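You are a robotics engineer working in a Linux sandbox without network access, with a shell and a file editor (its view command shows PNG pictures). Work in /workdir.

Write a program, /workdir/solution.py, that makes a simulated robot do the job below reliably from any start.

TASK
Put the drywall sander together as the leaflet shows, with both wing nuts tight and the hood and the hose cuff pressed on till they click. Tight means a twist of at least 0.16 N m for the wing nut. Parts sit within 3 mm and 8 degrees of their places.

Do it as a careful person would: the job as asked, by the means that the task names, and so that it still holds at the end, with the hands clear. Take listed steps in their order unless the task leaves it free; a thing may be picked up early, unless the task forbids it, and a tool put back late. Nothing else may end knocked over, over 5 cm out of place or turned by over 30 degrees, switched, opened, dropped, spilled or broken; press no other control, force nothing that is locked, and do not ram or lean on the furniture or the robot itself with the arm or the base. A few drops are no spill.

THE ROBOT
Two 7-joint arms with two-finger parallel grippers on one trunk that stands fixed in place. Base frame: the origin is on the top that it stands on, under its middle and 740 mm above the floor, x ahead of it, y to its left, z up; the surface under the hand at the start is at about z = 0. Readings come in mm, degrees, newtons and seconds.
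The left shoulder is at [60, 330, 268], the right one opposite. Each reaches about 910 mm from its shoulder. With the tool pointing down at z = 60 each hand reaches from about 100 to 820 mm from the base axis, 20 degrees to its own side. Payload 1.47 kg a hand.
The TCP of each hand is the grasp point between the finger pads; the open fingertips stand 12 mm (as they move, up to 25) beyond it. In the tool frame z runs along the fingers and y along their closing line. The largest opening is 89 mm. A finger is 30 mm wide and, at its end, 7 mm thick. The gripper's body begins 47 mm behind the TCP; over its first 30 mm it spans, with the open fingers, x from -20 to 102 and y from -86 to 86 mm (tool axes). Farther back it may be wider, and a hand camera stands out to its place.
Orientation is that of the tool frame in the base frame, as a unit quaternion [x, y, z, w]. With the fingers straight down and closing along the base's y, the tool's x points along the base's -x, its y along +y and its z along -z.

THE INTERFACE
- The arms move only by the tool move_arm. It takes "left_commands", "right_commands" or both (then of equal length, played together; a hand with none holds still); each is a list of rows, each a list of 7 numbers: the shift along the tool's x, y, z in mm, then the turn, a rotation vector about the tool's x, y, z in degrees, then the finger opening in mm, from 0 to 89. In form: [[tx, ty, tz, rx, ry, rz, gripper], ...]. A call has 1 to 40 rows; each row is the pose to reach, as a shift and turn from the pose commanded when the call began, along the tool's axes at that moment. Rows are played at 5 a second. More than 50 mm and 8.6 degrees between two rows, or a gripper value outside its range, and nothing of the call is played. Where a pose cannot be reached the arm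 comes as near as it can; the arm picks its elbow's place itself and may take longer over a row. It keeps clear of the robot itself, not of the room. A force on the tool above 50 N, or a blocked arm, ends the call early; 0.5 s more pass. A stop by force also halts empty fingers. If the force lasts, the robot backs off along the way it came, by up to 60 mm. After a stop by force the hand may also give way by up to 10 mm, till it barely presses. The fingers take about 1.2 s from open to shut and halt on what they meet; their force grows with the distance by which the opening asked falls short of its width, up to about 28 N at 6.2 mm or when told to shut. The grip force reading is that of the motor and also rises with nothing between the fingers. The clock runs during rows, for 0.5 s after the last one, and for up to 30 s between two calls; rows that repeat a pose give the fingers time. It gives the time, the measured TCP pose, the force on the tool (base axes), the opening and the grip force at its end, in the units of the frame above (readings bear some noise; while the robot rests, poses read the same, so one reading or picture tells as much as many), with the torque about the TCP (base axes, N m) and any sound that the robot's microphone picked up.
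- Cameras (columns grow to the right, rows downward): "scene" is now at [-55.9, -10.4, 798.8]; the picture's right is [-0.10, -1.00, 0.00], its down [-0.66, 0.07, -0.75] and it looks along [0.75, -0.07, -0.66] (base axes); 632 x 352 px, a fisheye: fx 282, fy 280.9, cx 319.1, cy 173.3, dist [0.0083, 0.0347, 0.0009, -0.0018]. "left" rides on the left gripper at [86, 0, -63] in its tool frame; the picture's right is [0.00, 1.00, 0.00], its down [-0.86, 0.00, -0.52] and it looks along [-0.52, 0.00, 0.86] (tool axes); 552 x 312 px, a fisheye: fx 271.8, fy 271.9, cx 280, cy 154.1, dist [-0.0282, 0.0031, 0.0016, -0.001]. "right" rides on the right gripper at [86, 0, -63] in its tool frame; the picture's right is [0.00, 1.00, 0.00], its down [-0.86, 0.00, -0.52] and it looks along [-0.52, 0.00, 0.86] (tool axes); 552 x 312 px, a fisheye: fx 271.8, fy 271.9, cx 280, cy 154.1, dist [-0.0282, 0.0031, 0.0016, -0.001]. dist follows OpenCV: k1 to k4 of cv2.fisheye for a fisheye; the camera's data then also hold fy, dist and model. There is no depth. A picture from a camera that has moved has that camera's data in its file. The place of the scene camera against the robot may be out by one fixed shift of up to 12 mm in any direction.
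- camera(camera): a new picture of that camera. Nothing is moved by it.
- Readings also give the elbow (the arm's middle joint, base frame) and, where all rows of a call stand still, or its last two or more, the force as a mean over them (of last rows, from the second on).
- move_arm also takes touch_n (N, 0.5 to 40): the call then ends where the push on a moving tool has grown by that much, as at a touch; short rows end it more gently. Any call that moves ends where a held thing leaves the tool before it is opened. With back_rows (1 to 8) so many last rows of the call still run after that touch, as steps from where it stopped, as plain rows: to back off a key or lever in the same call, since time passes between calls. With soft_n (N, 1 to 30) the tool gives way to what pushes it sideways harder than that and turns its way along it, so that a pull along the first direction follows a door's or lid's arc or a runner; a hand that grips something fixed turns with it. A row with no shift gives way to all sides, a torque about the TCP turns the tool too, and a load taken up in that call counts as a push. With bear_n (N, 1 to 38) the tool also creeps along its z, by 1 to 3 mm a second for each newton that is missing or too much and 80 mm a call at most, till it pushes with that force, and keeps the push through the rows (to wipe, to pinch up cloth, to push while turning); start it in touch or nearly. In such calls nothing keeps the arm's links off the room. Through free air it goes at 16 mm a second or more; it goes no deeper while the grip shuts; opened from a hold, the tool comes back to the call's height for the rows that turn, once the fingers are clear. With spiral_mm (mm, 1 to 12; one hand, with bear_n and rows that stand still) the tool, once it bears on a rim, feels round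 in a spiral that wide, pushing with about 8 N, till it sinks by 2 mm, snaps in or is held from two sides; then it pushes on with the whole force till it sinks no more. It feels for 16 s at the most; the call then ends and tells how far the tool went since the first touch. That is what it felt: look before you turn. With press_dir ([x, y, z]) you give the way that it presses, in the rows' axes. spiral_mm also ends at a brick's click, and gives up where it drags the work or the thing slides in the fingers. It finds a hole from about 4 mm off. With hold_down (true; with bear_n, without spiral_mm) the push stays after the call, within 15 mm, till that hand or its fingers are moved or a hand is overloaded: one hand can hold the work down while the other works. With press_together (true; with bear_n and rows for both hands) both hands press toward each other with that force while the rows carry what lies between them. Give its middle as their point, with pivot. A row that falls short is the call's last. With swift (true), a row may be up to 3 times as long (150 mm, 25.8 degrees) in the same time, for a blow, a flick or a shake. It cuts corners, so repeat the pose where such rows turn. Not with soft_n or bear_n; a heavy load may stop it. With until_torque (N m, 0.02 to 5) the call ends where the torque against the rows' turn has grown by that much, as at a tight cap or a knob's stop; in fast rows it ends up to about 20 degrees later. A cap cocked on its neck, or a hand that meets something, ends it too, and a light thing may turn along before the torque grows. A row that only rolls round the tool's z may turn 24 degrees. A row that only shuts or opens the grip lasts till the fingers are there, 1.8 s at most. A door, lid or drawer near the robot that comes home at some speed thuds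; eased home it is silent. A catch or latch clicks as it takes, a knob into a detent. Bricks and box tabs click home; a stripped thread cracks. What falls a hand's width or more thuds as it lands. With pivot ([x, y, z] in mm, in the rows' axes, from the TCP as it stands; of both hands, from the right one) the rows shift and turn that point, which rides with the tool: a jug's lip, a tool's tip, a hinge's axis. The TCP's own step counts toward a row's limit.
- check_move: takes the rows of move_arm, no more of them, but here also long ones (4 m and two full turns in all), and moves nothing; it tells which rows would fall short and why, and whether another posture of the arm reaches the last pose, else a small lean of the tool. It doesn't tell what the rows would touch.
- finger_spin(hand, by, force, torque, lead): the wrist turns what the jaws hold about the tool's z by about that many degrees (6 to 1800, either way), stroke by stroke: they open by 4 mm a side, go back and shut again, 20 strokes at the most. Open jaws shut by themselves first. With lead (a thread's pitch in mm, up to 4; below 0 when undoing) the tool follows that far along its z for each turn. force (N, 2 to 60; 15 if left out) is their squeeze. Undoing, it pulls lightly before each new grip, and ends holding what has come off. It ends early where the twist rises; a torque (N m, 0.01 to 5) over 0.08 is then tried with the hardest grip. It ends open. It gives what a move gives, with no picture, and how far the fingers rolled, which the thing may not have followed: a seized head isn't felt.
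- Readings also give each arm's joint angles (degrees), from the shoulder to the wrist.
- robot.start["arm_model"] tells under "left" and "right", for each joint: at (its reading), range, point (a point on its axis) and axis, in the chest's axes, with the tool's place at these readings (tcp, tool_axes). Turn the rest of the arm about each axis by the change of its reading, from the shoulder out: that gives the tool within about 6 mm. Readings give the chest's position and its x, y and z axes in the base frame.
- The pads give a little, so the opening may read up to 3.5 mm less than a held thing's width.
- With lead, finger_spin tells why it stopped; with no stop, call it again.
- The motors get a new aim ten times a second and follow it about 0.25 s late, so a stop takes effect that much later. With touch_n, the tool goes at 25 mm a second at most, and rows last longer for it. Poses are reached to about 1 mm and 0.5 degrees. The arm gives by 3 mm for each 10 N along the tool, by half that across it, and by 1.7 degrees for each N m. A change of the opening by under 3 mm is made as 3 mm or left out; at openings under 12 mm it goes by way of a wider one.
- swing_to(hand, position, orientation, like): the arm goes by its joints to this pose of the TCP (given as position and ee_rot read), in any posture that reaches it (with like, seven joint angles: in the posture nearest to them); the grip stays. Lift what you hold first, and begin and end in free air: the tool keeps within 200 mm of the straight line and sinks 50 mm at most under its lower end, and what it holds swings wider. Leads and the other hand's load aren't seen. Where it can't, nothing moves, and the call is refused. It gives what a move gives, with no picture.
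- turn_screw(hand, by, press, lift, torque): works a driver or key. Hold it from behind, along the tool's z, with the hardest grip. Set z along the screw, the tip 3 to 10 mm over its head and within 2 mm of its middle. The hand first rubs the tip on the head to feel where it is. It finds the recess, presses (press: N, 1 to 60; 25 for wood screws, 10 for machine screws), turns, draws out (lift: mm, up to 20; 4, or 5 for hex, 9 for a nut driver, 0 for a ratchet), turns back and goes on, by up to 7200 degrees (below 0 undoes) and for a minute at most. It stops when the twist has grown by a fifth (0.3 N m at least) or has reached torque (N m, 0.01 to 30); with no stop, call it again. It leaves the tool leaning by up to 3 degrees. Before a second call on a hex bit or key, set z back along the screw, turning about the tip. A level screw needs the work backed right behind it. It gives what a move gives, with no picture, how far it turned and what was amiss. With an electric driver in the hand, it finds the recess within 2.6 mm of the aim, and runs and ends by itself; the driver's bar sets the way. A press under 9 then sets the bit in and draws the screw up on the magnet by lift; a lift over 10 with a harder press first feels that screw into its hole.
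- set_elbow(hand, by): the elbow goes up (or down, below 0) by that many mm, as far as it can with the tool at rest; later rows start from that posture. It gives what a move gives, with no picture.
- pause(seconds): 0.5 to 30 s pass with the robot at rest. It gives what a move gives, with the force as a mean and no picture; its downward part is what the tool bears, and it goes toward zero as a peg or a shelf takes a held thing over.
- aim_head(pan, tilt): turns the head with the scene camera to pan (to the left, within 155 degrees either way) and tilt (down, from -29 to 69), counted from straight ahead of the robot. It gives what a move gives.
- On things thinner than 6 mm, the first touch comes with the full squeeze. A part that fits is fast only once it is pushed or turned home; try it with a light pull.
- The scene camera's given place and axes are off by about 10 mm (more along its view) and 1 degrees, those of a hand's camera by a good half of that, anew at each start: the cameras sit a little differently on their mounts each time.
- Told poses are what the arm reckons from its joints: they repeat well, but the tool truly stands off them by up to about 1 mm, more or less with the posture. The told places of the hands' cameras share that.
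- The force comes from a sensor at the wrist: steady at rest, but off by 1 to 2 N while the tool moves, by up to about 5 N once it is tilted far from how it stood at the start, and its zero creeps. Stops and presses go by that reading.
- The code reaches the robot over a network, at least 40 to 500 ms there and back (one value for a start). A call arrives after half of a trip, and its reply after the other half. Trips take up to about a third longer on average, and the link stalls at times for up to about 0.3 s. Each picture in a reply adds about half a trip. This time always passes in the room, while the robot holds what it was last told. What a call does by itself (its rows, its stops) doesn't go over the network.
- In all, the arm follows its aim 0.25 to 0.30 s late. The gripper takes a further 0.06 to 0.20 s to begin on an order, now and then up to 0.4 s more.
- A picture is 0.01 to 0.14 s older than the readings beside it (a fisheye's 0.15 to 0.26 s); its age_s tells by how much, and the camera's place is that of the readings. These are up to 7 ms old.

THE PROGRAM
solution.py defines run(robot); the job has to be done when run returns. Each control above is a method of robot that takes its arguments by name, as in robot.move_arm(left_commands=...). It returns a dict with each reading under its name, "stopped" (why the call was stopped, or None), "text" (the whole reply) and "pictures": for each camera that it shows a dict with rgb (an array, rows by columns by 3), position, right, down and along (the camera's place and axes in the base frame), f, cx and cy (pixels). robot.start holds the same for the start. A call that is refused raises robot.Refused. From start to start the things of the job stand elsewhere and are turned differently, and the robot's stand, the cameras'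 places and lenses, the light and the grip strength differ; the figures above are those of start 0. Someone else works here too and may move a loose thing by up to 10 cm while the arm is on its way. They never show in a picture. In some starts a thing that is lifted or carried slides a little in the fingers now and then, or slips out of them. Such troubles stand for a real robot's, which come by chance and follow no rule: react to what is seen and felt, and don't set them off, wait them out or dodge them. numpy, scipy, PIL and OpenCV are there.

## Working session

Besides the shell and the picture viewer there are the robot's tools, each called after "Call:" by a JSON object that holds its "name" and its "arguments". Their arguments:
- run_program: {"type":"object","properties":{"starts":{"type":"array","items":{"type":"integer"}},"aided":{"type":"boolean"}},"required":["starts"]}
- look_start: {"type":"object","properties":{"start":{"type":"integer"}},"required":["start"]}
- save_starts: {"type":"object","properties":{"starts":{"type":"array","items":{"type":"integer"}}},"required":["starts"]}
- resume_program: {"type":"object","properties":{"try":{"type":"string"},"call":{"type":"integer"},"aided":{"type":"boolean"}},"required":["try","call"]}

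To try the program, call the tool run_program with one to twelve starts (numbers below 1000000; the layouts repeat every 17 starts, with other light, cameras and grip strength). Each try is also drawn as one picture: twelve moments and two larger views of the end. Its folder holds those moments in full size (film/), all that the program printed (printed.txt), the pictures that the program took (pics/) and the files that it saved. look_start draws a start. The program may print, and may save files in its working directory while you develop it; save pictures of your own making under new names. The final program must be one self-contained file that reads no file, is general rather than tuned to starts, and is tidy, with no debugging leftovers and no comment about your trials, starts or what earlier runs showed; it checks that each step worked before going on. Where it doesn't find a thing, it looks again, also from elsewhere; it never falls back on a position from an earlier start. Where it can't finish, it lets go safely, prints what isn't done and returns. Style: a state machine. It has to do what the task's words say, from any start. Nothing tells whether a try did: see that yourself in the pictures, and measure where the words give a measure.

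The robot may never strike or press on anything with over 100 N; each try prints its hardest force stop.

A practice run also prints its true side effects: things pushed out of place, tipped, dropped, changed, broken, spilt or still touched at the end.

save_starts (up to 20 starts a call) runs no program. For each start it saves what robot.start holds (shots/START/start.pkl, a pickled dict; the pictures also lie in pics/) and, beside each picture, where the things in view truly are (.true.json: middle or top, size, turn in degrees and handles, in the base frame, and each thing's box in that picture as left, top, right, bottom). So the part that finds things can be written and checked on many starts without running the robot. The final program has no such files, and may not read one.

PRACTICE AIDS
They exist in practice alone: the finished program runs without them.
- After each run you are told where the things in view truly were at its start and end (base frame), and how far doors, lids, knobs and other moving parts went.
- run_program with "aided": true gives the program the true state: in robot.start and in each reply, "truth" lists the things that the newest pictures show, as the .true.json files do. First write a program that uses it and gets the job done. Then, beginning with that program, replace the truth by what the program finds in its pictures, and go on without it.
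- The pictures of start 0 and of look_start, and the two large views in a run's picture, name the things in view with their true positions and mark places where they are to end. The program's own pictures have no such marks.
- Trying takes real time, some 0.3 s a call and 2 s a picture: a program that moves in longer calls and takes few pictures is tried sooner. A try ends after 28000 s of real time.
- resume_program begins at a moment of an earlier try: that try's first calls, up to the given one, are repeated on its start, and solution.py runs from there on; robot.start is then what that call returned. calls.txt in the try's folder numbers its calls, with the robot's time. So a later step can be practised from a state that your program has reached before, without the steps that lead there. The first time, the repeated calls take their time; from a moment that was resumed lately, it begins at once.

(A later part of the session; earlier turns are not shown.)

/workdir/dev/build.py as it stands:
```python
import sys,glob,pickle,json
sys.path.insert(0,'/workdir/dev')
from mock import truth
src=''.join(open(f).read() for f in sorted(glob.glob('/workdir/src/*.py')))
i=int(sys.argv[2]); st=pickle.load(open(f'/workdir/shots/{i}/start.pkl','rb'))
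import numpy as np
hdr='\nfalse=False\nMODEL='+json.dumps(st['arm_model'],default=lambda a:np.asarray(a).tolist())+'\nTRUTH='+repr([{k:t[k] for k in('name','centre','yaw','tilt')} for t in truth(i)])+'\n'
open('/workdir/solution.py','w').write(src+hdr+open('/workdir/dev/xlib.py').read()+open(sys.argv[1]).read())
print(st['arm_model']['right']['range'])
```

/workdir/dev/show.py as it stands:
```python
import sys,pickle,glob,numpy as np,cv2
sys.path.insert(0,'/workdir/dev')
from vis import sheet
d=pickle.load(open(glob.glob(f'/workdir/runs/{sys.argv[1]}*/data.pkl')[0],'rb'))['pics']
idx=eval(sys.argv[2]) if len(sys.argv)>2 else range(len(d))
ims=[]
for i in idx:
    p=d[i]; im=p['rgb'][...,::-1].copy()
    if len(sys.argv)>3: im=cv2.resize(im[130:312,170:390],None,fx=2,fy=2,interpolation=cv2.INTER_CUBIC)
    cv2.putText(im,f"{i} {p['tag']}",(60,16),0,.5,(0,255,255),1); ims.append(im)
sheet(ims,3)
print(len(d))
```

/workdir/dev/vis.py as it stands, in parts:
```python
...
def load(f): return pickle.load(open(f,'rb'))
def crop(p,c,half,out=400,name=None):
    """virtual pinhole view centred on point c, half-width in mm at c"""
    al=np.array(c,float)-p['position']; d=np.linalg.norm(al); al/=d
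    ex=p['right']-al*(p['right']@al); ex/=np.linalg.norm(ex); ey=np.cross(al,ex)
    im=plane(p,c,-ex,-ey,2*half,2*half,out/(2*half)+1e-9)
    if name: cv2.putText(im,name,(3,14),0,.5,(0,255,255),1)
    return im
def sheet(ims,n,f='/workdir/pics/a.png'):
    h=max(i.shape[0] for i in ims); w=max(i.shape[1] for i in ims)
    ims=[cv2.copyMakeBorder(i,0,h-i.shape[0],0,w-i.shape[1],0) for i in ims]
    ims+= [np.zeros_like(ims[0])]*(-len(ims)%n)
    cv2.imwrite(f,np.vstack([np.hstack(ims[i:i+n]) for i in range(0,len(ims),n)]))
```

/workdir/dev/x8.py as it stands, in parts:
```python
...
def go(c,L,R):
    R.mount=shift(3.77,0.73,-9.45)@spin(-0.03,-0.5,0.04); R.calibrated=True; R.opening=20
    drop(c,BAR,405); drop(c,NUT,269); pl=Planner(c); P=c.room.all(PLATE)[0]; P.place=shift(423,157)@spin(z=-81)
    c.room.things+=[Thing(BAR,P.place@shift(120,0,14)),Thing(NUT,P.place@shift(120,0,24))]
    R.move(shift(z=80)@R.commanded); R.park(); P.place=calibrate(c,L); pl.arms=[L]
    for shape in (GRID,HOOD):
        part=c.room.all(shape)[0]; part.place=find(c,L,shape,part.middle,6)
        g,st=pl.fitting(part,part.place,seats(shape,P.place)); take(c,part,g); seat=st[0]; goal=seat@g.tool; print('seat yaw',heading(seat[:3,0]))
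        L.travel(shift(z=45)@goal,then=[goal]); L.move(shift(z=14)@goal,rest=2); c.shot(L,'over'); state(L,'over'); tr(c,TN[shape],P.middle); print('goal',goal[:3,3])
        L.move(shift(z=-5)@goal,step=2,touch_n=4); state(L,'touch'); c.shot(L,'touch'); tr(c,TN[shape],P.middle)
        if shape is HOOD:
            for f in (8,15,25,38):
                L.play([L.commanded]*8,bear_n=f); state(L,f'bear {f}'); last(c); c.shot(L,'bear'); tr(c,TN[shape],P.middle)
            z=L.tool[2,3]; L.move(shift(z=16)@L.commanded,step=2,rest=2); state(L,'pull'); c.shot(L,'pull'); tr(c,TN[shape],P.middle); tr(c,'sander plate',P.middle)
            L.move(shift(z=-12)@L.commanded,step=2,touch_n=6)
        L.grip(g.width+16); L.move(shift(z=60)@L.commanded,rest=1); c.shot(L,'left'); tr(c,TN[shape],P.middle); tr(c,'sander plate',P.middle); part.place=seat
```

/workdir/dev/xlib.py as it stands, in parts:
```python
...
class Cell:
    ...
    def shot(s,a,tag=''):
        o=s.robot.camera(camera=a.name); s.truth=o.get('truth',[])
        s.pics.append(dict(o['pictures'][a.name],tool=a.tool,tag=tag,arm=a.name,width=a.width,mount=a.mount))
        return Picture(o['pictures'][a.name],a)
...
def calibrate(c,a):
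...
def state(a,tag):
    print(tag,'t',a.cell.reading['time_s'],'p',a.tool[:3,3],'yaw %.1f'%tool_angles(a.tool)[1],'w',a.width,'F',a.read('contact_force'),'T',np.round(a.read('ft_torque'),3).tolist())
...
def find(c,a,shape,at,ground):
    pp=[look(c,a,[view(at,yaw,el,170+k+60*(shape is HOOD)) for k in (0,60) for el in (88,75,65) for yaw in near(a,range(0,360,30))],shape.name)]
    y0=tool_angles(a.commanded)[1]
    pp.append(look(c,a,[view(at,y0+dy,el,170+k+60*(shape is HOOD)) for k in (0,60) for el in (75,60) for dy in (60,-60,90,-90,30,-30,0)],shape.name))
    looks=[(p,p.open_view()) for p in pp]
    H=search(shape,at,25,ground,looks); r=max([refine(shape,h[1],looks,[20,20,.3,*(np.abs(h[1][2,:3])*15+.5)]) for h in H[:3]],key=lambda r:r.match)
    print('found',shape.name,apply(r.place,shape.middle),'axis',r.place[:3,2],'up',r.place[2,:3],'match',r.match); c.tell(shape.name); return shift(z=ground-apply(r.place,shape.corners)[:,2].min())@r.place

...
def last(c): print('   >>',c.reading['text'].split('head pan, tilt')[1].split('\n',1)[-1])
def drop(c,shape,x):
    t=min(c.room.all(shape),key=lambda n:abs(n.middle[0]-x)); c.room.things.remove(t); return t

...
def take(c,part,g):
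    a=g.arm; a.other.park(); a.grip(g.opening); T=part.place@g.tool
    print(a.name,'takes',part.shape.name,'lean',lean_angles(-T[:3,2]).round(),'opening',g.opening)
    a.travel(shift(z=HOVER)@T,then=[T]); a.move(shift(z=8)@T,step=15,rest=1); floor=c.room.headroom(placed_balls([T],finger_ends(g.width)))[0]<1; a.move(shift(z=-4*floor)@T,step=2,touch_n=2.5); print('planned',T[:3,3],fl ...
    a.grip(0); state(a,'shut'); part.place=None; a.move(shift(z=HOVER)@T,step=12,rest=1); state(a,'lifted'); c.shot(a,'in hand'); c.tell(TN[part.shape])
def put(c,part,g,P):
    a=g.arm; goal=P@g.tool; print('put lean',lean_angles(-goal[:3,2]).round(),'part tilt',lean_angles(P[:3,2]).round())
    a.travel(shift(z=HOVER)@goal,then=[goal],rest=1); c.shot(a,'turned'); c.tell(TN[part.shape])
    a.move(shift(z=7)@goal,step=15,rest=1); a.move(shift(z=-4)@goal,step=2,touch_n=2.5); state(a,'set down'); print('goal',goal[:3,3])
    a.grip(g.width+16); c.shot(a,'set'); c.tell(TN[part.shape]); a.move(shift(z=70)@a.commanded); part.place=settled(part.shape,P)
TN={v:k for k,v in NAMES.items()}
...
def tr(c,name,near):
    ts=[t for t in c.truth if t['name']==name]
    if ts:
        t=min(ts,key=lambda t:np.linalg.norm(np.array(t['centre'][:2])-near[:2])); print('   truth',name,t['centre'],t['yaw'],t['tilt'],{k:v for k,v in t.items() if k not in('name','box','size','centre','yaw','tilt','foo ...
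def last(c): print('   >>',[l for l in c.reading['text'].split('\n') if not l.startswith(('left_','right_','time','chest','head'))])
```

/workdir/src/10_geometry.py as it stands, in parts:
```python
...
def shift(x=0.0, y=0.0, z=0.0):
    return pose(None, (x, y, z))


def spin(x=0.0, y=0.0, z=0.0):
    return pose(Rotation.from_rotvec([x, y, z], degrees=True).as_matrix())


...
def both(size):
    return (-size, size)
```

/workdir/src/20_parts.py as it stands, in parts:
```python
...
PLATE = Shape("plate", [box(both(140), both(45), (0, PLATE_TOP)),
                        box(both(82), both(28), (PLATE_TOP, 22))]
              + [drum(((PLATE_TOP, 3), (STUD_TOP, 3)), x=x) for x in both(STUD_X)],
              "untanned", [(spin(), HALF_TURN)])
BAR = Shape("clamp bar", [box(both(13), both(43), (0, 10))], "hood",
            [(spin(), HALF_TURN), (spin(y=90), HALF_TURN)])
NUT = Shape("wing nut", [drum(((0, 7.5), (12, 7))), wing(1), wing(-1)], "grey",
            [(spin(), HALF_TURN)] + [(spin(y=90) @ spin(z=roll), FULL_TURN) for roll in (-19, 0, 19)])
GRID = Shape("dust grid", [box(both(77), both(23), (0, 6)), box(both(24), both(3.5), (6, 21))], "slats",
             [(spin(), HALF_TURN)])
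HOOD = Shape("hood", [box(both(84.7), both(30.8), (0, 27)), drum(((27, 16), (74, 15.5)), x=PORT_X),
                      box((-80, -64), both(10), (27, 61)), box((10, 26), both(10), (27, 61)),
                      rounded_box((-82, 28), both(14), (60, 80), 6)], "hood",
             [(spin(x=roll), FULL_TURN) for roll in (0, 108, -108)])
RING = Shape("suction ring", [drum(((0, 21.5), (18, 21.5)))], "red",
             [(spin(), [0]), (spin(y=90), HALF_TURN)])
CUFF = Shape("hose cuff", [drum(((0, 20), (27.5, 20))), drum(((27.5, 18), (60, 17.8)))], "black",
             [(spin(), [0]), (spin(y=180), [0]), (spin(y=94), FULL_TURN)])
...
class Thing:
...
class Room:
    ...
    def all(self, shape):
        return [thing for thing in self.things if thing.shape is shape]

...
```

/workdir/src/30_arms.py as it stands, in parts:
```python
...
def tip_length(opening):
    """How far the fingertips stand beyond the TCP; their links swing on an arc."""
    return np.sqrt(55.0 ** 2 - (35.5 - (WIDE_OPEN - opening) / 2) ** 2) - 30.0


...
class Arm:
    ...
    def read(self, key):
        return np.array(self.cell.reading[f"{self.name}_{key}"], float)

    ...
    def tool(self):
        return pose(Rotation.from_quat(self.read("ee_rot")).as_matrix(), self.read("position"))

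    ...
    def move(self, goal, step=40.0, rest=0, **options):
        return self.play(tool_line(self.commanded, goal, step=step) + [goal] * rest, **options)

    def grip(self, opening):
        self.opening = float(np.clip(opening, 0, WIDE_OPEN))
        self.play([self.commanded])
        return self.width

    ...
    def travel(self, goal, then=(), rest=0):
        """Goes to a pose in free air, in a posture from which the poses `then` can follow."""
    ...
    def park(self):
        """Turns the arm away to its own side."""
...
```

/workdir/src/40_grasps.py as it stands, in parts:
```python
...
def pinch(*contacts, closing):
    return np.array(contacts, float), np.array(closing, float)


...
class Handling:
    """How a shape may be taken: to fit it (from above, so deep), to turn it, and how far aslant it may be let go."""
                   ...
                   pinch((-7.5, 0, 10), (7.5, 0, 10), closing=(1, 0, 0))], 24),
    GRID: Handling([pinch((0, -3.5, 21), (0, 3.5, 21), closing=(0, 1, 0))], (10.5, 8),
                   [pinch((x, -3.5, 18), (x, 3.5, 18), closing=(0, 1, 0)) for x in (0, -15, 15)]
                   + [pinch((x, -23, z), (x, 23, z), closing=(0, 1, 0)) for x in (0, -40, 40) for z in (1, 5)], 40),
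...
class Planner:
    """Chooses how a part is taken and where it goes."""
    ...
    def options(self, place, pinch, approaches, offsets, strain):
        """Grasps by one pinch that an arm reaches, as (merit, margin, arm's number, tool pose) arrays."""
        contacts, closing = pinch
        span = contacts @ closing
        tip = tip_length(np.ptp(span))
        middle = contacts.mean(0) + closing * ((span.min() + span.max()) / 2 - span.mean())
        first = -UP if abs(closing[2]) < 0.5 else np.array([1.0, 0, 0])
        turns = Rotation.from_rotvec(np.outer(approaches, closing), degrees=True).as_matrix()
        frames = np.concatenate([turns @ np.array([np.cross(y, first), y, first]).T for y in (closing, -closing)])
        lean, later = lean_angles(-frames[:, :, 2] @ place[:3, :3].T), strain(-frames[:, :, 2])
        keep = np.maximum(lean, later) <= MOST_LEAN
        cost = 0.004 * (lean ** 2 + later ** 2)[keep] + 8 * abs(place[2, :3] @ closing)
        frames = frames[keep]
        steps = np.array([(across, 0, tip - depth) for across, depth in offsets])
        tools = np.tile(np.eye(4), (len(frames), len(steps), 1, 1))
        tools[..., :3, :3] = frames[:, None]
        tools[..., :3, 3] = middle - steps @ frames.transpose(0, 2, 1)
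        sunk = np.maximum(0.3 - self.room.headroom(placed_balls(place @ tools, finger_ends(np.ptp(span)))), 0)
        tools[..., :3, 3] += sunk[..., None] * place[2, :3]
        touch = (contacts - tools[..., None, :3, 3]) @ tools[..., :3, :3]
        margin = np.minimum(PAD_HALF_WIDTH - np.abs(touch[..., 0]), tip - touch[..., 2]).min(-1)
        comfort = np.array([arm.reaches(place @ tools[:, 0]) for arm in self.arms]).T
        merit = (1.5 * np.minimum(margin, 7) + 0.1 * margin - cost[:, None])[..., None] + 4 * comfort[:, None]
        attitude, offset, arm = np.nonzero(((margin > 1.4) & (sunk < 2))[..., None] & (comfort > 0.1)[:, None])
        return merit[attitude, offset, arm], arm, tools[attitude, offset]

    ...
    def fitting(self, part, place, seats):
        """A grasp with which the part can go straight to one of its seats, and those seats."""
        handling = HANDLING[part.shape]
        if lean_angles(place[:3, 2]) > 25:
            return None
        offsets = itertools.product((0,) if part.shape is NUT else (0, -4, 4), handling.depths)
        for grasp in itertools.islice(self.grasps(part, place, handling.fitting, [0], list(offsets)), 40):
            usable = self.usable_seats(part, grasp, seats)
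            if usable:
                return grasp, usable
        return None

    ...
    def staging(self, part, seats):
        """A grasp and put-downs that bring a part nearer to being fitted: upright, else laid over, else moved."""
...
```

```bash
cd /workdir; cut -c1-200 runs/034_start0/printed.txt | head -36; python3 dev/show.py 034 'range(-18,0)'
```

```text
left mount [-2.52  0.37  3.31] [-0.14 -0.52  0.34] rms 0.19494944823521787 plate [423.06 157.36   0.  ] -81.3194567226553
note it found no way there; nothing moved
found dust grid [300.37 473.83  16.7 ] axis [0. 0. 1.] up [-0.  0.  1.] match 1.0
   truth dust grid [301.0, 474.0, 17.0] -92.0 0
left takes dust grid lean 0.0 opening 23.0
planned [300.49 477.86  41.32] False
at t 486.9 p [300.6 477.9  41.5] yaw 88.4 w 22.3 F [-0.2  0.3  0.4] T [-0.05, -0.03, 0.0]
shut t 488.2 p [300.4 477.9  41.3] yaw 88.4 w 7.9 F [-0.4  0.4  0.3] T [-0.07, -0.06, 0.01]
lifted t 489.9 p [300.8 478.1  87. ] yaw 88.4 w 7.9 F [-0.2  0.2 -0.4] T [-0.02, -0.03, 0.0]
   truth dust grid [301.0, 474.0, 56.0] -92.0 1
seat yaw 98.6805432773447
    move_arm 492.8 stopped in row 8 (left hand): the held thing left the tool; the commanded pose is now the measured one {}
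Traceback (most recent call last):
  File "solution.py", line 1291, in run
    try: go(c,L,R)
         ~~^^^^^^^
  File "solution.py", line 1341, in go
    L.travel(shift(z=45)@goal,then=[goal]); L.move(shift(z=14)@goal,rest=2); c.shot(L,'over'); state(L,'over'); tr(c,TN[shape],P.middle); print('goal',goal[:3,3])
    ~~~~~~~~^^^^^^^^^^^^^^^^^^^^^^^^^^^^^^
  File "solution.py", line 895, in travel
    return self.finish(path, rest)
           ~~~~~~~~~~~^^^^^^^^^^^^
  File "solution.py", line 913, in finish
    raise Setback(f"the {self.name} arm did not arrive: {stopped or 'it fell short'}")
<run_path>.Setback: the left arm did not arrive: stopped in row 8 (left hand): the held thing left the tool; the commanded pose is now the measured oneTraceback (most recent call last):
  File "/workdir/dev/show.py", line 8, in <module>
    p=d[i]; im=p['rgb'][...,::-1].copy()
      ~^^^
IndexError: list index out of range
```

```bash
cd /workdir; python3 dev/show.py 034 '[-3,-2,-1]'; tail -14 runs/034_start0/calls.txt | tr '\n' ';'; ls runs/034_start0/film; python3 - <<'E'
import sys,pickle; sys.path.insert(0,'/workdir/dev')
import numpy as np,cv2
from vis import crop,sheet
d=pickle.load(open('/workdir/runs/034_start0/data.pkl','rb'))['pics']
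ims=[]
for i,c,h in((-3,(301,474,20),50),(-2,(301,474,20),50),(-1,(301,474,60),50)):
    p=d[i]
    for k in('position','right','down','along'): p[k]=np.array(p[k])
    ims.append(crop(p,c,h,450))
sheet(ims,3)
E
```

```text
9
314 473.2 s check_move;315 474.5 s move_arm;316 474.7 s camera;317 476.2 s move_arm;318 476.4 s check_move;319 482.1 s move_arm;320 484.0 s move_arm;321 485.5 s move_arm;322 486.9 s move_arm;323 488.2 s move_arm;324 489.9 s move_arm;325 490.1 s camera;326 490.4 s check_move;327 492.8 s move_arm;00_279s.png
01_298s.png
02_314s.png
03_333s.png
04_354s.png
05_374s.png
06_394s.png
07_416s.png
08_440s.png
09_465s.png
10_490s.png
11_493s.png
```

View /workdir/pics/a.png

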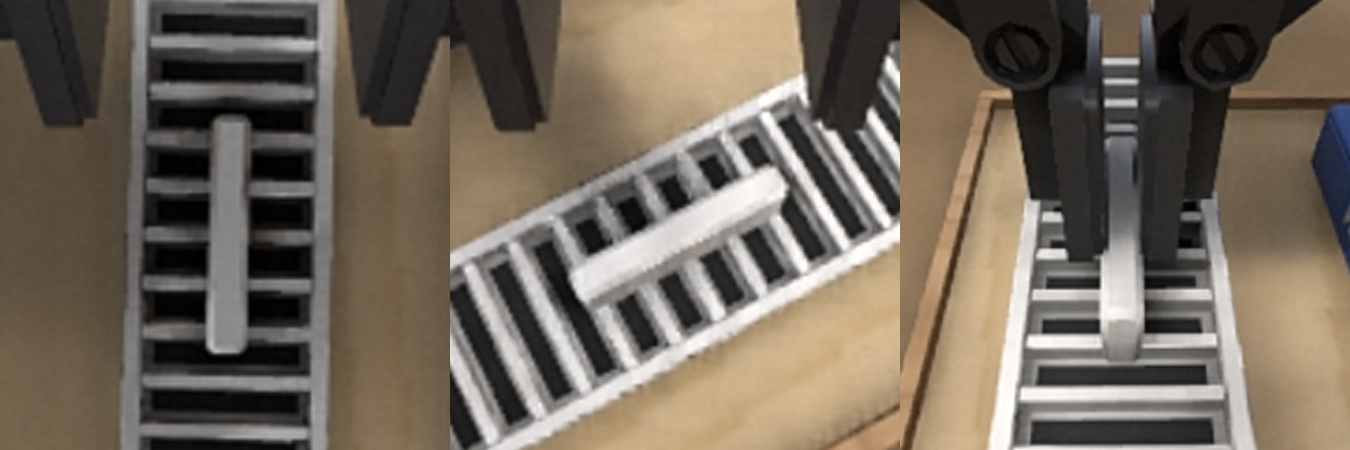

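```bash
cd /workdir; python3 - <<'E'
s=open('dev/x8.py').read()
s=s.replace("R.move(shift(z=80)@R.commanded); R.park(); P.place=calibrate(c,L); pl.arms=[L]","L.mount=shift(-2.52,0.37,3.31)@spin(-0.14,-0.52,0.34); L.calibrated=True; P.place=shift(423.06,157.36)@spin(z=-81.32); pl.arms=[L]")
s=s.replace("part.place=find(c,L,shape,part.middle,6)","part.place=shift(300.37,473.83,6)@spin(z=-91.6) if shape is GRID else find(c,L,shape,part.middle,6)")
open('dev/x8.py','w').write(s)
s=open('src/40_grasps.py').read()
s=s.replace("GRID: Handling([pinch((0, -3.5, 21), (0, 3.5, 21), closing=(0, 1, 0))], (10.5, 8),","GRID: Handling([pinch((0, -4, 21), (0, 4, 21), closing=(0, 1, 0))], (14, 12),").replace("pinch((x, -3.5, 18), (x, 3.5, 18)","pinch((x, -4, 18), (x, 4, 18)")
s=s.replace("offsets = itertools.product((0,) if part.shape is NUT else (0, -4, 4), handling.depths)","offsets = itertools.product((0,), handling.depths)")
s=s.replace("merit = (1.5 * np.minimum(margin, 7) + 0.1 * margin","merit = (1.2 * np.minimum(margin, 7) + 0.4 * margin")
open('src/40_grasps.py','w').write(s)
s=open('src/20_parts.py').read().replace("both(3.5), (6, 21)","both(4), (6, 21)"); open('src/20_parts.py','w').write(s)
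E
python3 dev/build.py dev/x8.py 0
```

```text
[[-175.0, 175.0], [-116.0, 118.0], [-175.0, 175.0], [-3.0, 181.0], [-175.0, 175.0], [-95.0, 178.0], [-175.0, 175.0]]
```

Call:
{"name": "resume_program", "arguments": {"try": "034_start0", "call": 316, "aided": true}}

```text
start 0: the program ran to its end; ended at 547 s after 52 calls; force stops 0; side effects: none; picture: runs/035_start0/film.png
truly, at the start (base frame, mm): sander plate middle [397.0, 150.0, 17.0], turned -70.0 degrees; clamp bar middle [405.0, -115.0, 11.0], turned -90.0 degrees; dust grid middle [301.0, 474.0, 17.0], turned -92.0 degrees; clamp bar middle [414.0, -167.0, 11.0], turned 72.0 degrees; suction ring middle [424.0, -230.0, 15.0], turned 178.0 degrees; wing nut middle [214.0, -248.0, 8.0], turned 53.0 degrees; sander hood middle [406.0, 471.0, 46.0], turned -92.0 degrees; wing nut middle [269.0, -168.0, 13.0], turned 95.0 degrees; hose cuff middle [281.0, -261.0, 26.0], turned 77.0 degrees; sander hood board middle [361.0, 472.0, 6.0], turned -92.0 degrees; sander parts board middle [360.0, -185.0, 6.0], turned -90.0 degrees; sander leaflet middle [608.0, 202.0, 133.0], turned -88.0 degrees
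truly, at the end (base frame, mm): sander plate middle [423.0, 157.0, 17.0], turned -81.0 degrees; clamp bar middle [443.0, 38.0, 19.0], turned 99.0 degrees; clamp bar middle [414.0, -167.0, 11.0], turned 72.0 degrees; suction ring middle [424.0, -230.0, 15.0], turned 178.0 degrees; wing nut middle [214.0, -248.0, 8.0], turned 53.0 degrees; sander hood middle [423.0, 157.0, 54.0], turned 99.0 degrees; wing nut middle [442.0, 38.0, 34.0], turned -146.0 degrees; hose cuff middle [281.0, -261.0, 26.0], turned 77.0 degrees; sander leaflet middle [608.0, 202.0, 133.0], turned -88.0 degrees; sander hood board middle [361.0, 472.0, 6.0], turned -92.0 degrees; sander parts board middle [360.0, -185.0, 6.0], turned -90.0 degrees
id [301.0, 474.0, 61.0] -92.0 0
seat yaw -81.32000000000001
over t 495.6 p [423.2 157.2  62.8] yaw 98.6 w 7.9 F [ 0.3  0.7 -0.4] T [-0.11, 0.06, 0.0]
   truth dust grid [423.0, 157.0, 40.0] -81.0 0 
goal [423.06 157.36  47.77]
touch t 498.5 p [423.8 157.1  47.4] yaw 98.6 w 7.9 F [-0.2  0.6  0.3] T [-0.1, -0.02, 0.0]
   truth dust grid [424.0, 156.0, 25.0] -81.0 0 
   truth dust grid [424.0, 156.0, 25.0] -81.0 0 
   truth sander plate [424.0, 157.0, 17.0] -81.0 0 
found hood [405.33 470.48  45.9 ] axis [ 0.01 -0.    1.  ] up [-0.   -0.01  1.  ] match 0.9213483146067416
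left takes hood lean 0.0 opening 44.0
planned [405.7  475.44  89.01] False
at t 517.3 p [405.4 475.5  89. ] yaw -91.5 w 43.9 F [-0.4  0.4  0.2] T [-0.06, -0.06, 0.0]
shut t 518.7 p [405.5 475.3  89.1] yaw -91.5 w 28.1 F [-0.1  0.8  0.2] T [-0.01, -0.02, 0.01]
lifted t 520.4 p [405.9 475.5 134.4] yaw -91.5 w 28.1 F [-0.2  0.6 -1.3] T [-0.1, -0.02, 0.0]
   truth sander hood [406.0, 471.0, 91.0] -92.0 0
seat yaw 98.67999999999999
over t 527.2 p [423.3 152.8 110.5] yaw 98.7 w 28.1 F [ 0.1  0.5 -1.1] T [-0.06, -0.07, 0.04]
   truth sander hood [423.0, 157.0, 61.0] 99.0 0 
goal [423.81 152.42  96.77]
touch t 529.2 p [423.6 152.7 105.6] yaw 98.7 w 28.1 F [0.  0.5 0.4] T [-0.04, 0.07, 0.0]
   truth sander hood [423.0, 157.0, 56.0] 99.0 0 
bear 8 t 531.7 p [424.2 152.1 105.3] yaw 98.7 w 28.1 F [-1.   1.9  8.1] T [0.05, 0.28, 0.0]
   >> ["left joints allow a turn about the tool's z of: [120.0, -230.0]"]
   truth sander hood [424.0, 157.0, 55.0] 99.0 0 
bear 15 t 534.2 p [424.7 152.1 105.2] yaw 98.7 w 28.1 F [-4.1  3.1 14.7] T [0.09, 0.36, 0.01]
   >> ["left joints allow a turn about the tool's z of: [120.0, -230.0]"]
   truth sander hood [424.0, 157.0, 55.0] 99.0 0 
bear 25 t 536.8 p [425.5 152.  104.7] yaw 98.7 w 28.1 F [-6.5  3.5 24. ] T [0.15, 0.48, 0.03]
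   >> ["left joints allow a turn about the tool's z of: [120.0, -230.0]"]
   truth sander hood [424.0, 157.0, 55.0] 99.0 0 
bear 38 t 539.3 p [425.2 151.7 102.1] yaw 98.8 w 28.1 F [-13.3   6.6  35.3] T [0.07, 0.43, 0.01]
   >> ["left joints allow a turn about the tool's z of: [120.0, -230.0]", 'heard: snap']
   truth sander hood [424.0, 157.0, 54.0] 99.0 0 
pull t 542.2 p [424.8 151.9 102.1] yaw 98.8 w 28.1 F [ 2.  -1.   0.3] T [-0.2, -0.07, 0.02]
   truth sander hood [424.0, 157.0, 54.0] 99.0 0 
   truth sander plate [424.0, 157.0, 17.0] -81.0 0 
   truth sander hood [423.0, 157.0, 54.0] 99.0 0 
   truth sander plate [423.0, 157.0, 17.0] -81.0 0
```

```bash
cd /workdir; cut -c1-200 runs/035_start0/printed.txt | head -34; python3 dev/show.py 035
```

```text
left takes dust grid lean 0.0 opening 24.0
planned [300.37 473.83  39.77] False
at t 486.7 p [300.1 474.1  39.7] yaw 88.4 w 24.5 F [-0.1  0.3  0.6] T [-0.05, 0.0, 0.0]
shut t 488.1 p [300.1 474.1  39.7] yaw 88.4 w 7.9 F [0.  0.1 0.5] T [-0.01, 0.01, 0.0]
lifted t 489.8 p [300.6 473.9  84.3] yaw 88.4 w 7.9 F [-0.3  0.3 -0.7] T [-0.05, -0.04, 0.0]
   truth dust grid [301.0, 474.0, 61.0] -92.0 0
seat yaw -81.32000000000001
over t 495.6 p [423.2 157.2  62.8] yaw 98.6 w 7.9 F [ 0.3  0.7 -0.4] T [-0.11, 0.06, 0.0]
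   truth dust grid [423.0, 157.0, 40.0] -81.0 0 
goal [423.06 157.36  47.77]
touch t 498.5 p [423.8 157.1  47.4] yaw 98.6 w 7.9 F [-0.2  0.6  0.3] T [-0.1, -0.02, 0.0]
   truth dust grid [424.0, 156.0, 25.0] -81.0 0 
   truth dust grid [424.0, 156.0, 25.0] -81.0 0 
   truth sander plate [424.0, 157.0, 17.0] -81.0 0 
found hood [405.33 470.48  45.9 ] axis [ 0.01 -0.    1.  ] up [-0.   -0.01  1.  ] match 0.9213483146067416
left takes hood lean 0.0 opening 44.0
planned [405.7  475.44  89.01] False
at t 517.3 p [405.4 475.5  89. ] yaw -91.5 w 43.9 F [-0.4  0.4  0.2] T [-0.06, -0.06, 0.0]
shut t 518.7 p [405.5 475.3  89.1] yaw -91.5 w 28.1 F [-0.1  0.8  0.2] T [-0.01, -0.02, 0.01]
lifted t 520.4 p [405.9 475.5 134.4] yaw -91.5 w 28.1 F [-0.2  0.6 -1.3] T [-0.1, -0.02, 0.0]
   truth sander hood [406.0, 471.0, 91.0] -92.0 0
seat yaw 98.67999999999999
over t 527.2 p [423.3 152.8 110.5] yaw 98.7 w 28.1 F [ 0.1  0.5 -1.1] T [-0.06, -0.07, 0.04]
   truth sander hood [423.0, 157.0, 61.0] 99.0 0 
goal [423.81 152.42  96.77]
touch t 529.2 p [423.6 152.7 105.6] yaw 98.7 w 28.1 F [0.  0.5 0.4] T [-0.04, 0.07, 0.0]
   truth sander hood [423.0, 157.0, 56.0] 99.0 0 
bear 8 t 531.7 p [424.2 152.1 105.3] yaw 98.7 w 28.1 F [-1.   1.9  8.1] T [0.05, 0.28, 0.0]
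   >> ["left joints allow a turn about the tool's z of: [120.0, -230.0]"]
   truth sander hood [424.0, 157.0, 55.0] 99.0 0 
bear 15 t 534.2 p [424.7 152.1 105.2] yaw 98.7 w 28.1 F [-4.1  3.1 14.7] T [0.09, 0.36, 0.01]
   >> ["left joints allow a turn about the tool's z of: [120.0, -230.0]"]
   truth sander hood [424.0, 157.0, 55.0] 99.0 0 
bear 25 t 536.8 p [425.5 152.  104.7] yaw 98.7 w 28.1 F [-6.5  3.5 24. ] T [0.15, 0.48, 0.03]
15
```

```bash
cd /workdir; tail -1 runs/035_start0/calls.txt; cat > dev/x9.py <<'E'
def go(c,L,R):
    R.mount=shift(3.77,0.73,-9.45)@spin(-0.03,-0.5,0.04); R.calibrated=True
    drop(c,BAR,405); drop(c,NUT,269); drop(c,GRID,0); pl=Planner(c); P=c.room.all(PLATE)[0]; P.place=shift(423,157)@spin(z=-81); pl.arms=[R]
    c.room.things+=[Thing(BAR,P.place@shift(120,0,14)),Thing(NUT,P.place@shift(120,0,24))]
    H=c.room.all(HOOD)[0]; H.place=P.place@shift(z=14)@spin(z=180)
    L.move(shift(z=50)@L.commanded); L.park(); H.place=find(c,R,HOOD,H.middle,14); tr(c,'sander hood',H.middle)
    for shape in (RING,CUFF):
        part=c.room.all(shape)[0]; st0=[H.place@shift(60,0,27 if shape is RING else 47)@spin(z=a) for a in range(0,360,15)]
        for _ in range(3):
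            part.place=find(c,R,shape,part.middle,6)
            f=pl.fitting(part,part.place,st0)
            if f: break
            g,Ps=pl.staging(part,st0); take(c,part,g); put(c,part,g,Ps[0])
        g,st=f; take(c,part,g); seat=st[0]; goal=seat@g.tool; up=60 if shape is RING else 40
        R.travel(shift(z=up+15)@goal,then=[goal]); R.move(shift(z=up)@goal,rest=2); c.shot(R,'over'); state(R,'over'); tr(c,TN[shape],P.middle); print('goal',goal[:3,3])
        R.move(shift(z=-5)@goal,step=2,touch_n=6); state(R,'touch'); last(c); c.shot(R,'touch'); tr(c,TN[shape],P.middle)
        if R.tool[2,3]>goal[2,3]+12: return
        R.grip(g.width+10); R.move(shift(z=80)@R.commanded,rest=1); c.shot(R,'left'); tr(c,TN[shape],P.middle); tr(c,'sander plate',P.middle); part.place=seat
    R.grip(20); T=goal.copy(); T[2,3]=seat[2,3]+60+tip_length(20)
    R.move(shift(z=25)@T,rest=1); R.move(shift(z=-5)@T,step=2,touch_n=3); state(R,'top')
    for f in (10,20,30,40):
        R.move(shift(z=-30)@R.commanded,step=1,touch_n=f); state(R,f'press {f}'); last(c); print({k:v for k,v in c.reading.items() if 'hear' in k}); c.shot(R,'press'); tr(c,'hose cuff',P.middle)
    R.move(shift(z=50)@R.commanded,rest=1); c.shot(R,'left'); tr(c,'hose cuff',P.middle); print(list(c.reading))
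E
python3 dev/build.py dev/x9.py 0
```

```text
368 546.4 s camera
[[-175.0, 175.0], [-116.0, 118.0], [-175.0, 175.0], [-3.0, 181.0], [-175.0, 175.0], [-95.0, 178.0], [-175.0, 175.0]]
```

Call:
{"name": "resume_program", "arguments": {"try": "035_start0", "call": 368, "aided": true}}

```text
start 0: the program crashed; ended at 645 s after 66 calls; force stops 0; side effects: sdr cuff is still touched; picture: runs/036_start0/film.png
truly, at the start (base frame, mm): sander plate middle [397.0, 150.0, 17.0], turned -70.0 degrees; clamp bar middle [405.0, -115.0, 11.0], turned -90.0 degrees; dust grid middle [301.0, 474.0, 17.0], turned -92.0 degrees; clamp bar middle [414.0, -167.0, 11.0], turned 72.0 degrees; suction ring middle [424.0, -230.0, 15.0], turned 178.0 degrees; wing nut middle [214.0, -248.0, 8.0], turned 53.0 degrees; sander hood middle [406.0, 471.0, 46.0], turned -92.0 degrees; wing nut middle [269.0, -168.0, 13.0], turned 95.0 degrees; hose cuff middle [281.0, -261.0, 26.0], turned 77.0 degrees; sander hood board middle [361.0, 472.0, 6.0], turned -92.0 degrees; sander parts board middle [360.0, -185.0, 6.0], turned -90.0 degrees; sander leaflet middle [608.0, 202.0, 133.0], turned -88.0 degrees
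truly, at the end (base frame, mm): sander plate middle [423.0, 157.0, 17.0], turned -81.0 degrees; clamp bar middle [442.0, 38.0, 19.0], turned 99.0 degrees; clamp bar middle [414.0, -167.0, 11.0], turned 72.0 degrees; suction ring middle [413.0, 217.0, 51.0], turned 8.0 degrees; wing nut middle [214.0, -248.0, 8.0], turned 53.0 degrees; sander hood middle [423.0, 157.0, 54.0], turned 99.0 degrees; wing nut middle [441.0, 38.0, 34.0], turned -146.0 degrees; hose cuff middle [451.0, -59.0, 208.0], turned 153.0 degrees; sander parts board middle [360.0, -185.0, 6.0], turned -90.0 degrees; orange crew t-shirt middle [192.0, 843.0, 44.0], its own corners (two of the hem, then the upper outer ends) [[98.0, 835.0, 3.0], [202.0, 862.0, 2.0], [111.0, 714.0, 12.0], [123.0, 902.0, 1.0]], the middle of its top edge [302.0, 811.0, 4.0], 12% lying open; sander leaflet middle [608.0, 202.0, 133.0], turned -88.0 degrees; sander hood board middle [361.0, 472.0, 6.0], turned -92.0 degrees
9 p [ 422.3 -229.7   79.8] yaw 90.0 w 42.7 F [ 0.6 -0.6  0.4] T [0.09, 0.09, 0.0]
   truth suction ring [422.0, -230.0, 60.0] 179.0 0
over t 601.7 p [412.8 216.  130.4] yaw -81.1 w 42.7 F [ 0.1 -0.5  0.6] T [0.08, 0.03, -0.01]
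   truth suction ring [413.0, 217.0, 111.0] 8.0 0 
goal [413.18 216.6   69.72]
touch t 609.3 p [413.3 216.5  70.7] yaw -81.1 w 42.7 F [ 0.3 -1.3  1.6] T [0.07, 0.08, 0.01]
   >> ["right joints allow a turn about the tool's z of: [230.0, -160.0]", "stopped in row 33 (right hand): the force on the tool changed by as much as was asked; the commanded pose now lies on the row's line, as far along as the tool got"]
   truth suction ring [413.0, 217.0, 51.0] 8.0 0 
   truth suction ring [413.0, 217.0, 51.0] 8.0 0 
   truth sander plate [423.0, 157.0, 17.0] -81.0 0 
found hose cuff [ 280.16 -259.89   25.76] axis [-0.95  0.31 -0.07] up [-1.   -0.   -0.07] match 0.9120879120879121
   truth hose cuff [281.0, -261.0, 26.0] 77.0 94
right takes hose cuff lean 37.0 opening 56.0
planned [ 292.68 -260.42   40.44] True
at t 633.5 p [ 292.6 -259.8   40.2] yaw 165.3 w 55.9 F [ 0.1 -0.4  1.3] T [0.15, 0.02, 0.04]
shut t 635.6 p [ 292.5 -259.7   40.3] yaw 165.3 w 40.1 F [ 0.2 -0.7  0.9] T [0.12, 0.0, 0.04]
lifted t 637.2 p [ 292.8 -260.8   84.9] yaw 165.5 w 40.1 F [ 0.  -0.9  0.3] T [0.13, -0.02, 0.06]
   truth hose cuff [282.0, -261.0, 70.0] 77.0 94
put lean 42.0 part tilt 18.0
note it found no way there; nothing moved
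note it found no way there; nothing moved
note it found no way there; nothing moved
note it found no way there; nothing moved
note it found no way there; nothing moved
note it found no way there; nothing moved
Traceback (most recent call last):
  File "solution.py", line 1291, in run
    try: go(c,L,R)
         ~~^^^^^^^
  File "solution.py", line 1342, in go
    g,Ps=pl.staging(part,st0); take(c,part,g); put(c,part,g,Ps[0])
                                               ~~~^^^^^^^^^^^^^^^^
  File "solution.py", line 1309, in put
    a.travel(shift(z=HOVER)@goal,then=[goal],rest=1); c.shot(a,'turned'); c.tell(TN[part.shape])
    ~~~~~~~~^^^^^^^^^^^^^^^^^^^^^^^^^^^^^^^^^^^^^^^^
  File "solution.py", line 908, in travel
    raise Setback(f"no clear way for the {self.name} arm")
<run_path>.Setback: no clear way for the right arm
```

```bash
cd /workdir; cut -c1-200 runs/036_start0/printed.txt | head -44; python3 dev/show.py 036 'range(0,23,2)'
```

```text
found hood [422.38 157.29  54.02] axis [-0.  0.  1.] up [-0. -0.  1.] match 0.8958333333333334
   truth sander hood [423.0, 157.0, 54.0] 99.0 0 
found suction ring [ 423.1  -229.68   14.81] axis [-0. -0.  1.] up [0. 0. 1.] match 0.8533333333333334
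   truth suction ring [424.0, -230.0, 15.0] 178.0 0
right takes suction ring lean 0.0 opening 59.0
planned [ 423.1  -229.72   34.6 ] False
at t 590.2 p [ 422.9 -229.8   34.3] yaw 89.5 w 58.8 F [ 0.2 -0.5  0.7] T [0.09, 0.03, 0.01]
shut t 592.2 p [ 423.2 -229.7   34.6] yaw 89.5 w 42.7 F [ 0.1 -0.6  1. ] T [0.1, 0.03, 0.01]
lifted t 593.9 p [ 422.3 -229.7   79.8] yaw 90.0 w 42.7 F [ 0.6 -0.6  0.4] T [0.09, 0.09, 0.0]
   truth suction ring [422.0, -230.0, 60.0] 179.0 0
over t 601.7 p [412.8 216.  130.4] yaw -81.1 w 42.7 F [ 0.1 -0.5  0.6] T [0.08, 0.03, -0.01]
   truth suction ring [413.0, 217.0, 111.0] 8.0 0 
goal [413.18 216.6   69.72]
touch t 609.3 p [413.3 216.5  70.7] yaw -81.1 w 42.7 F [ 0.3 -1.3  1.6] T [0.07, 0.08, 0.01]
   >> ["right joints allow a turn about the tool's z of: [230.0, -160.0]", "stopped in row 33 (right hand): the force on the tool changed by as much as was asked; the commanded pose now lies on the ro
   truth suction ring [413.0, 217.0, 51.0] 8.0 0 
   truth suction ring [413.0, 217.0, 51.0] 8.0 0 
   truth sander plate [423.0, 157.0, 17.0] -81.0 0 
found hose cuff [ 280.16 -259.89   25.76] axis [-0.95  0.31 -0.07] up [-1.   -0.   -0.07] match 0.9120879120879121
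   truth hose cuff [281.0, -261.0, 26.0] 77.0 94
right takes hose cuff lean 37.0 opening 56.0
planned [ 292.68 -260.42   40.44] True
at t 633.5 p [ 292.6 -259.8   40.2] yaw 165.3 w 55.9 F [ 0.1 -0.4  1.3] T [0.15, 0.02, 0.04]
shut t 635.6 p [ 292.5 -259.7   40.3] yaw 165.3 w 40.1 F [ 0.2 -0.7  0.9] T [0.12, 0.0, 0.04]
lifted t 637.2 p [ 292.8 -260.8   84.9] yaw 165.5 w 40.1 F [ 0.  -0.9  0.3] T [0.13, -0.02, 0.06]
   truth hose cuff [282.0, -261.0, 70.0] 77.0 94
put lean 42.0 part tilt 18.0
note it found no way there; nothing moved
note it found no way there; nothing moved
note it found no way there; nothing moved
note it found no way there; nothing moved
note it found no way there; nothing moved
note it found no way there; nothing moved
Traceback (most recent call last):
  File "solution.py", line 1291, in run
    try: go(c,L,R)
         ~~^^^^^^^
  File "solution.py", line 1342, in go
    g,Ps=pl.staging(part,st0); take(c,part,g); put(c,part,g,Ps[0])
  File "/workdir/dev/show.py", line 8, in <module>
    p=d[i]; im=p['rgb'][...,::-1].copy()
      ~^^^
IndexError: list index out of range
```

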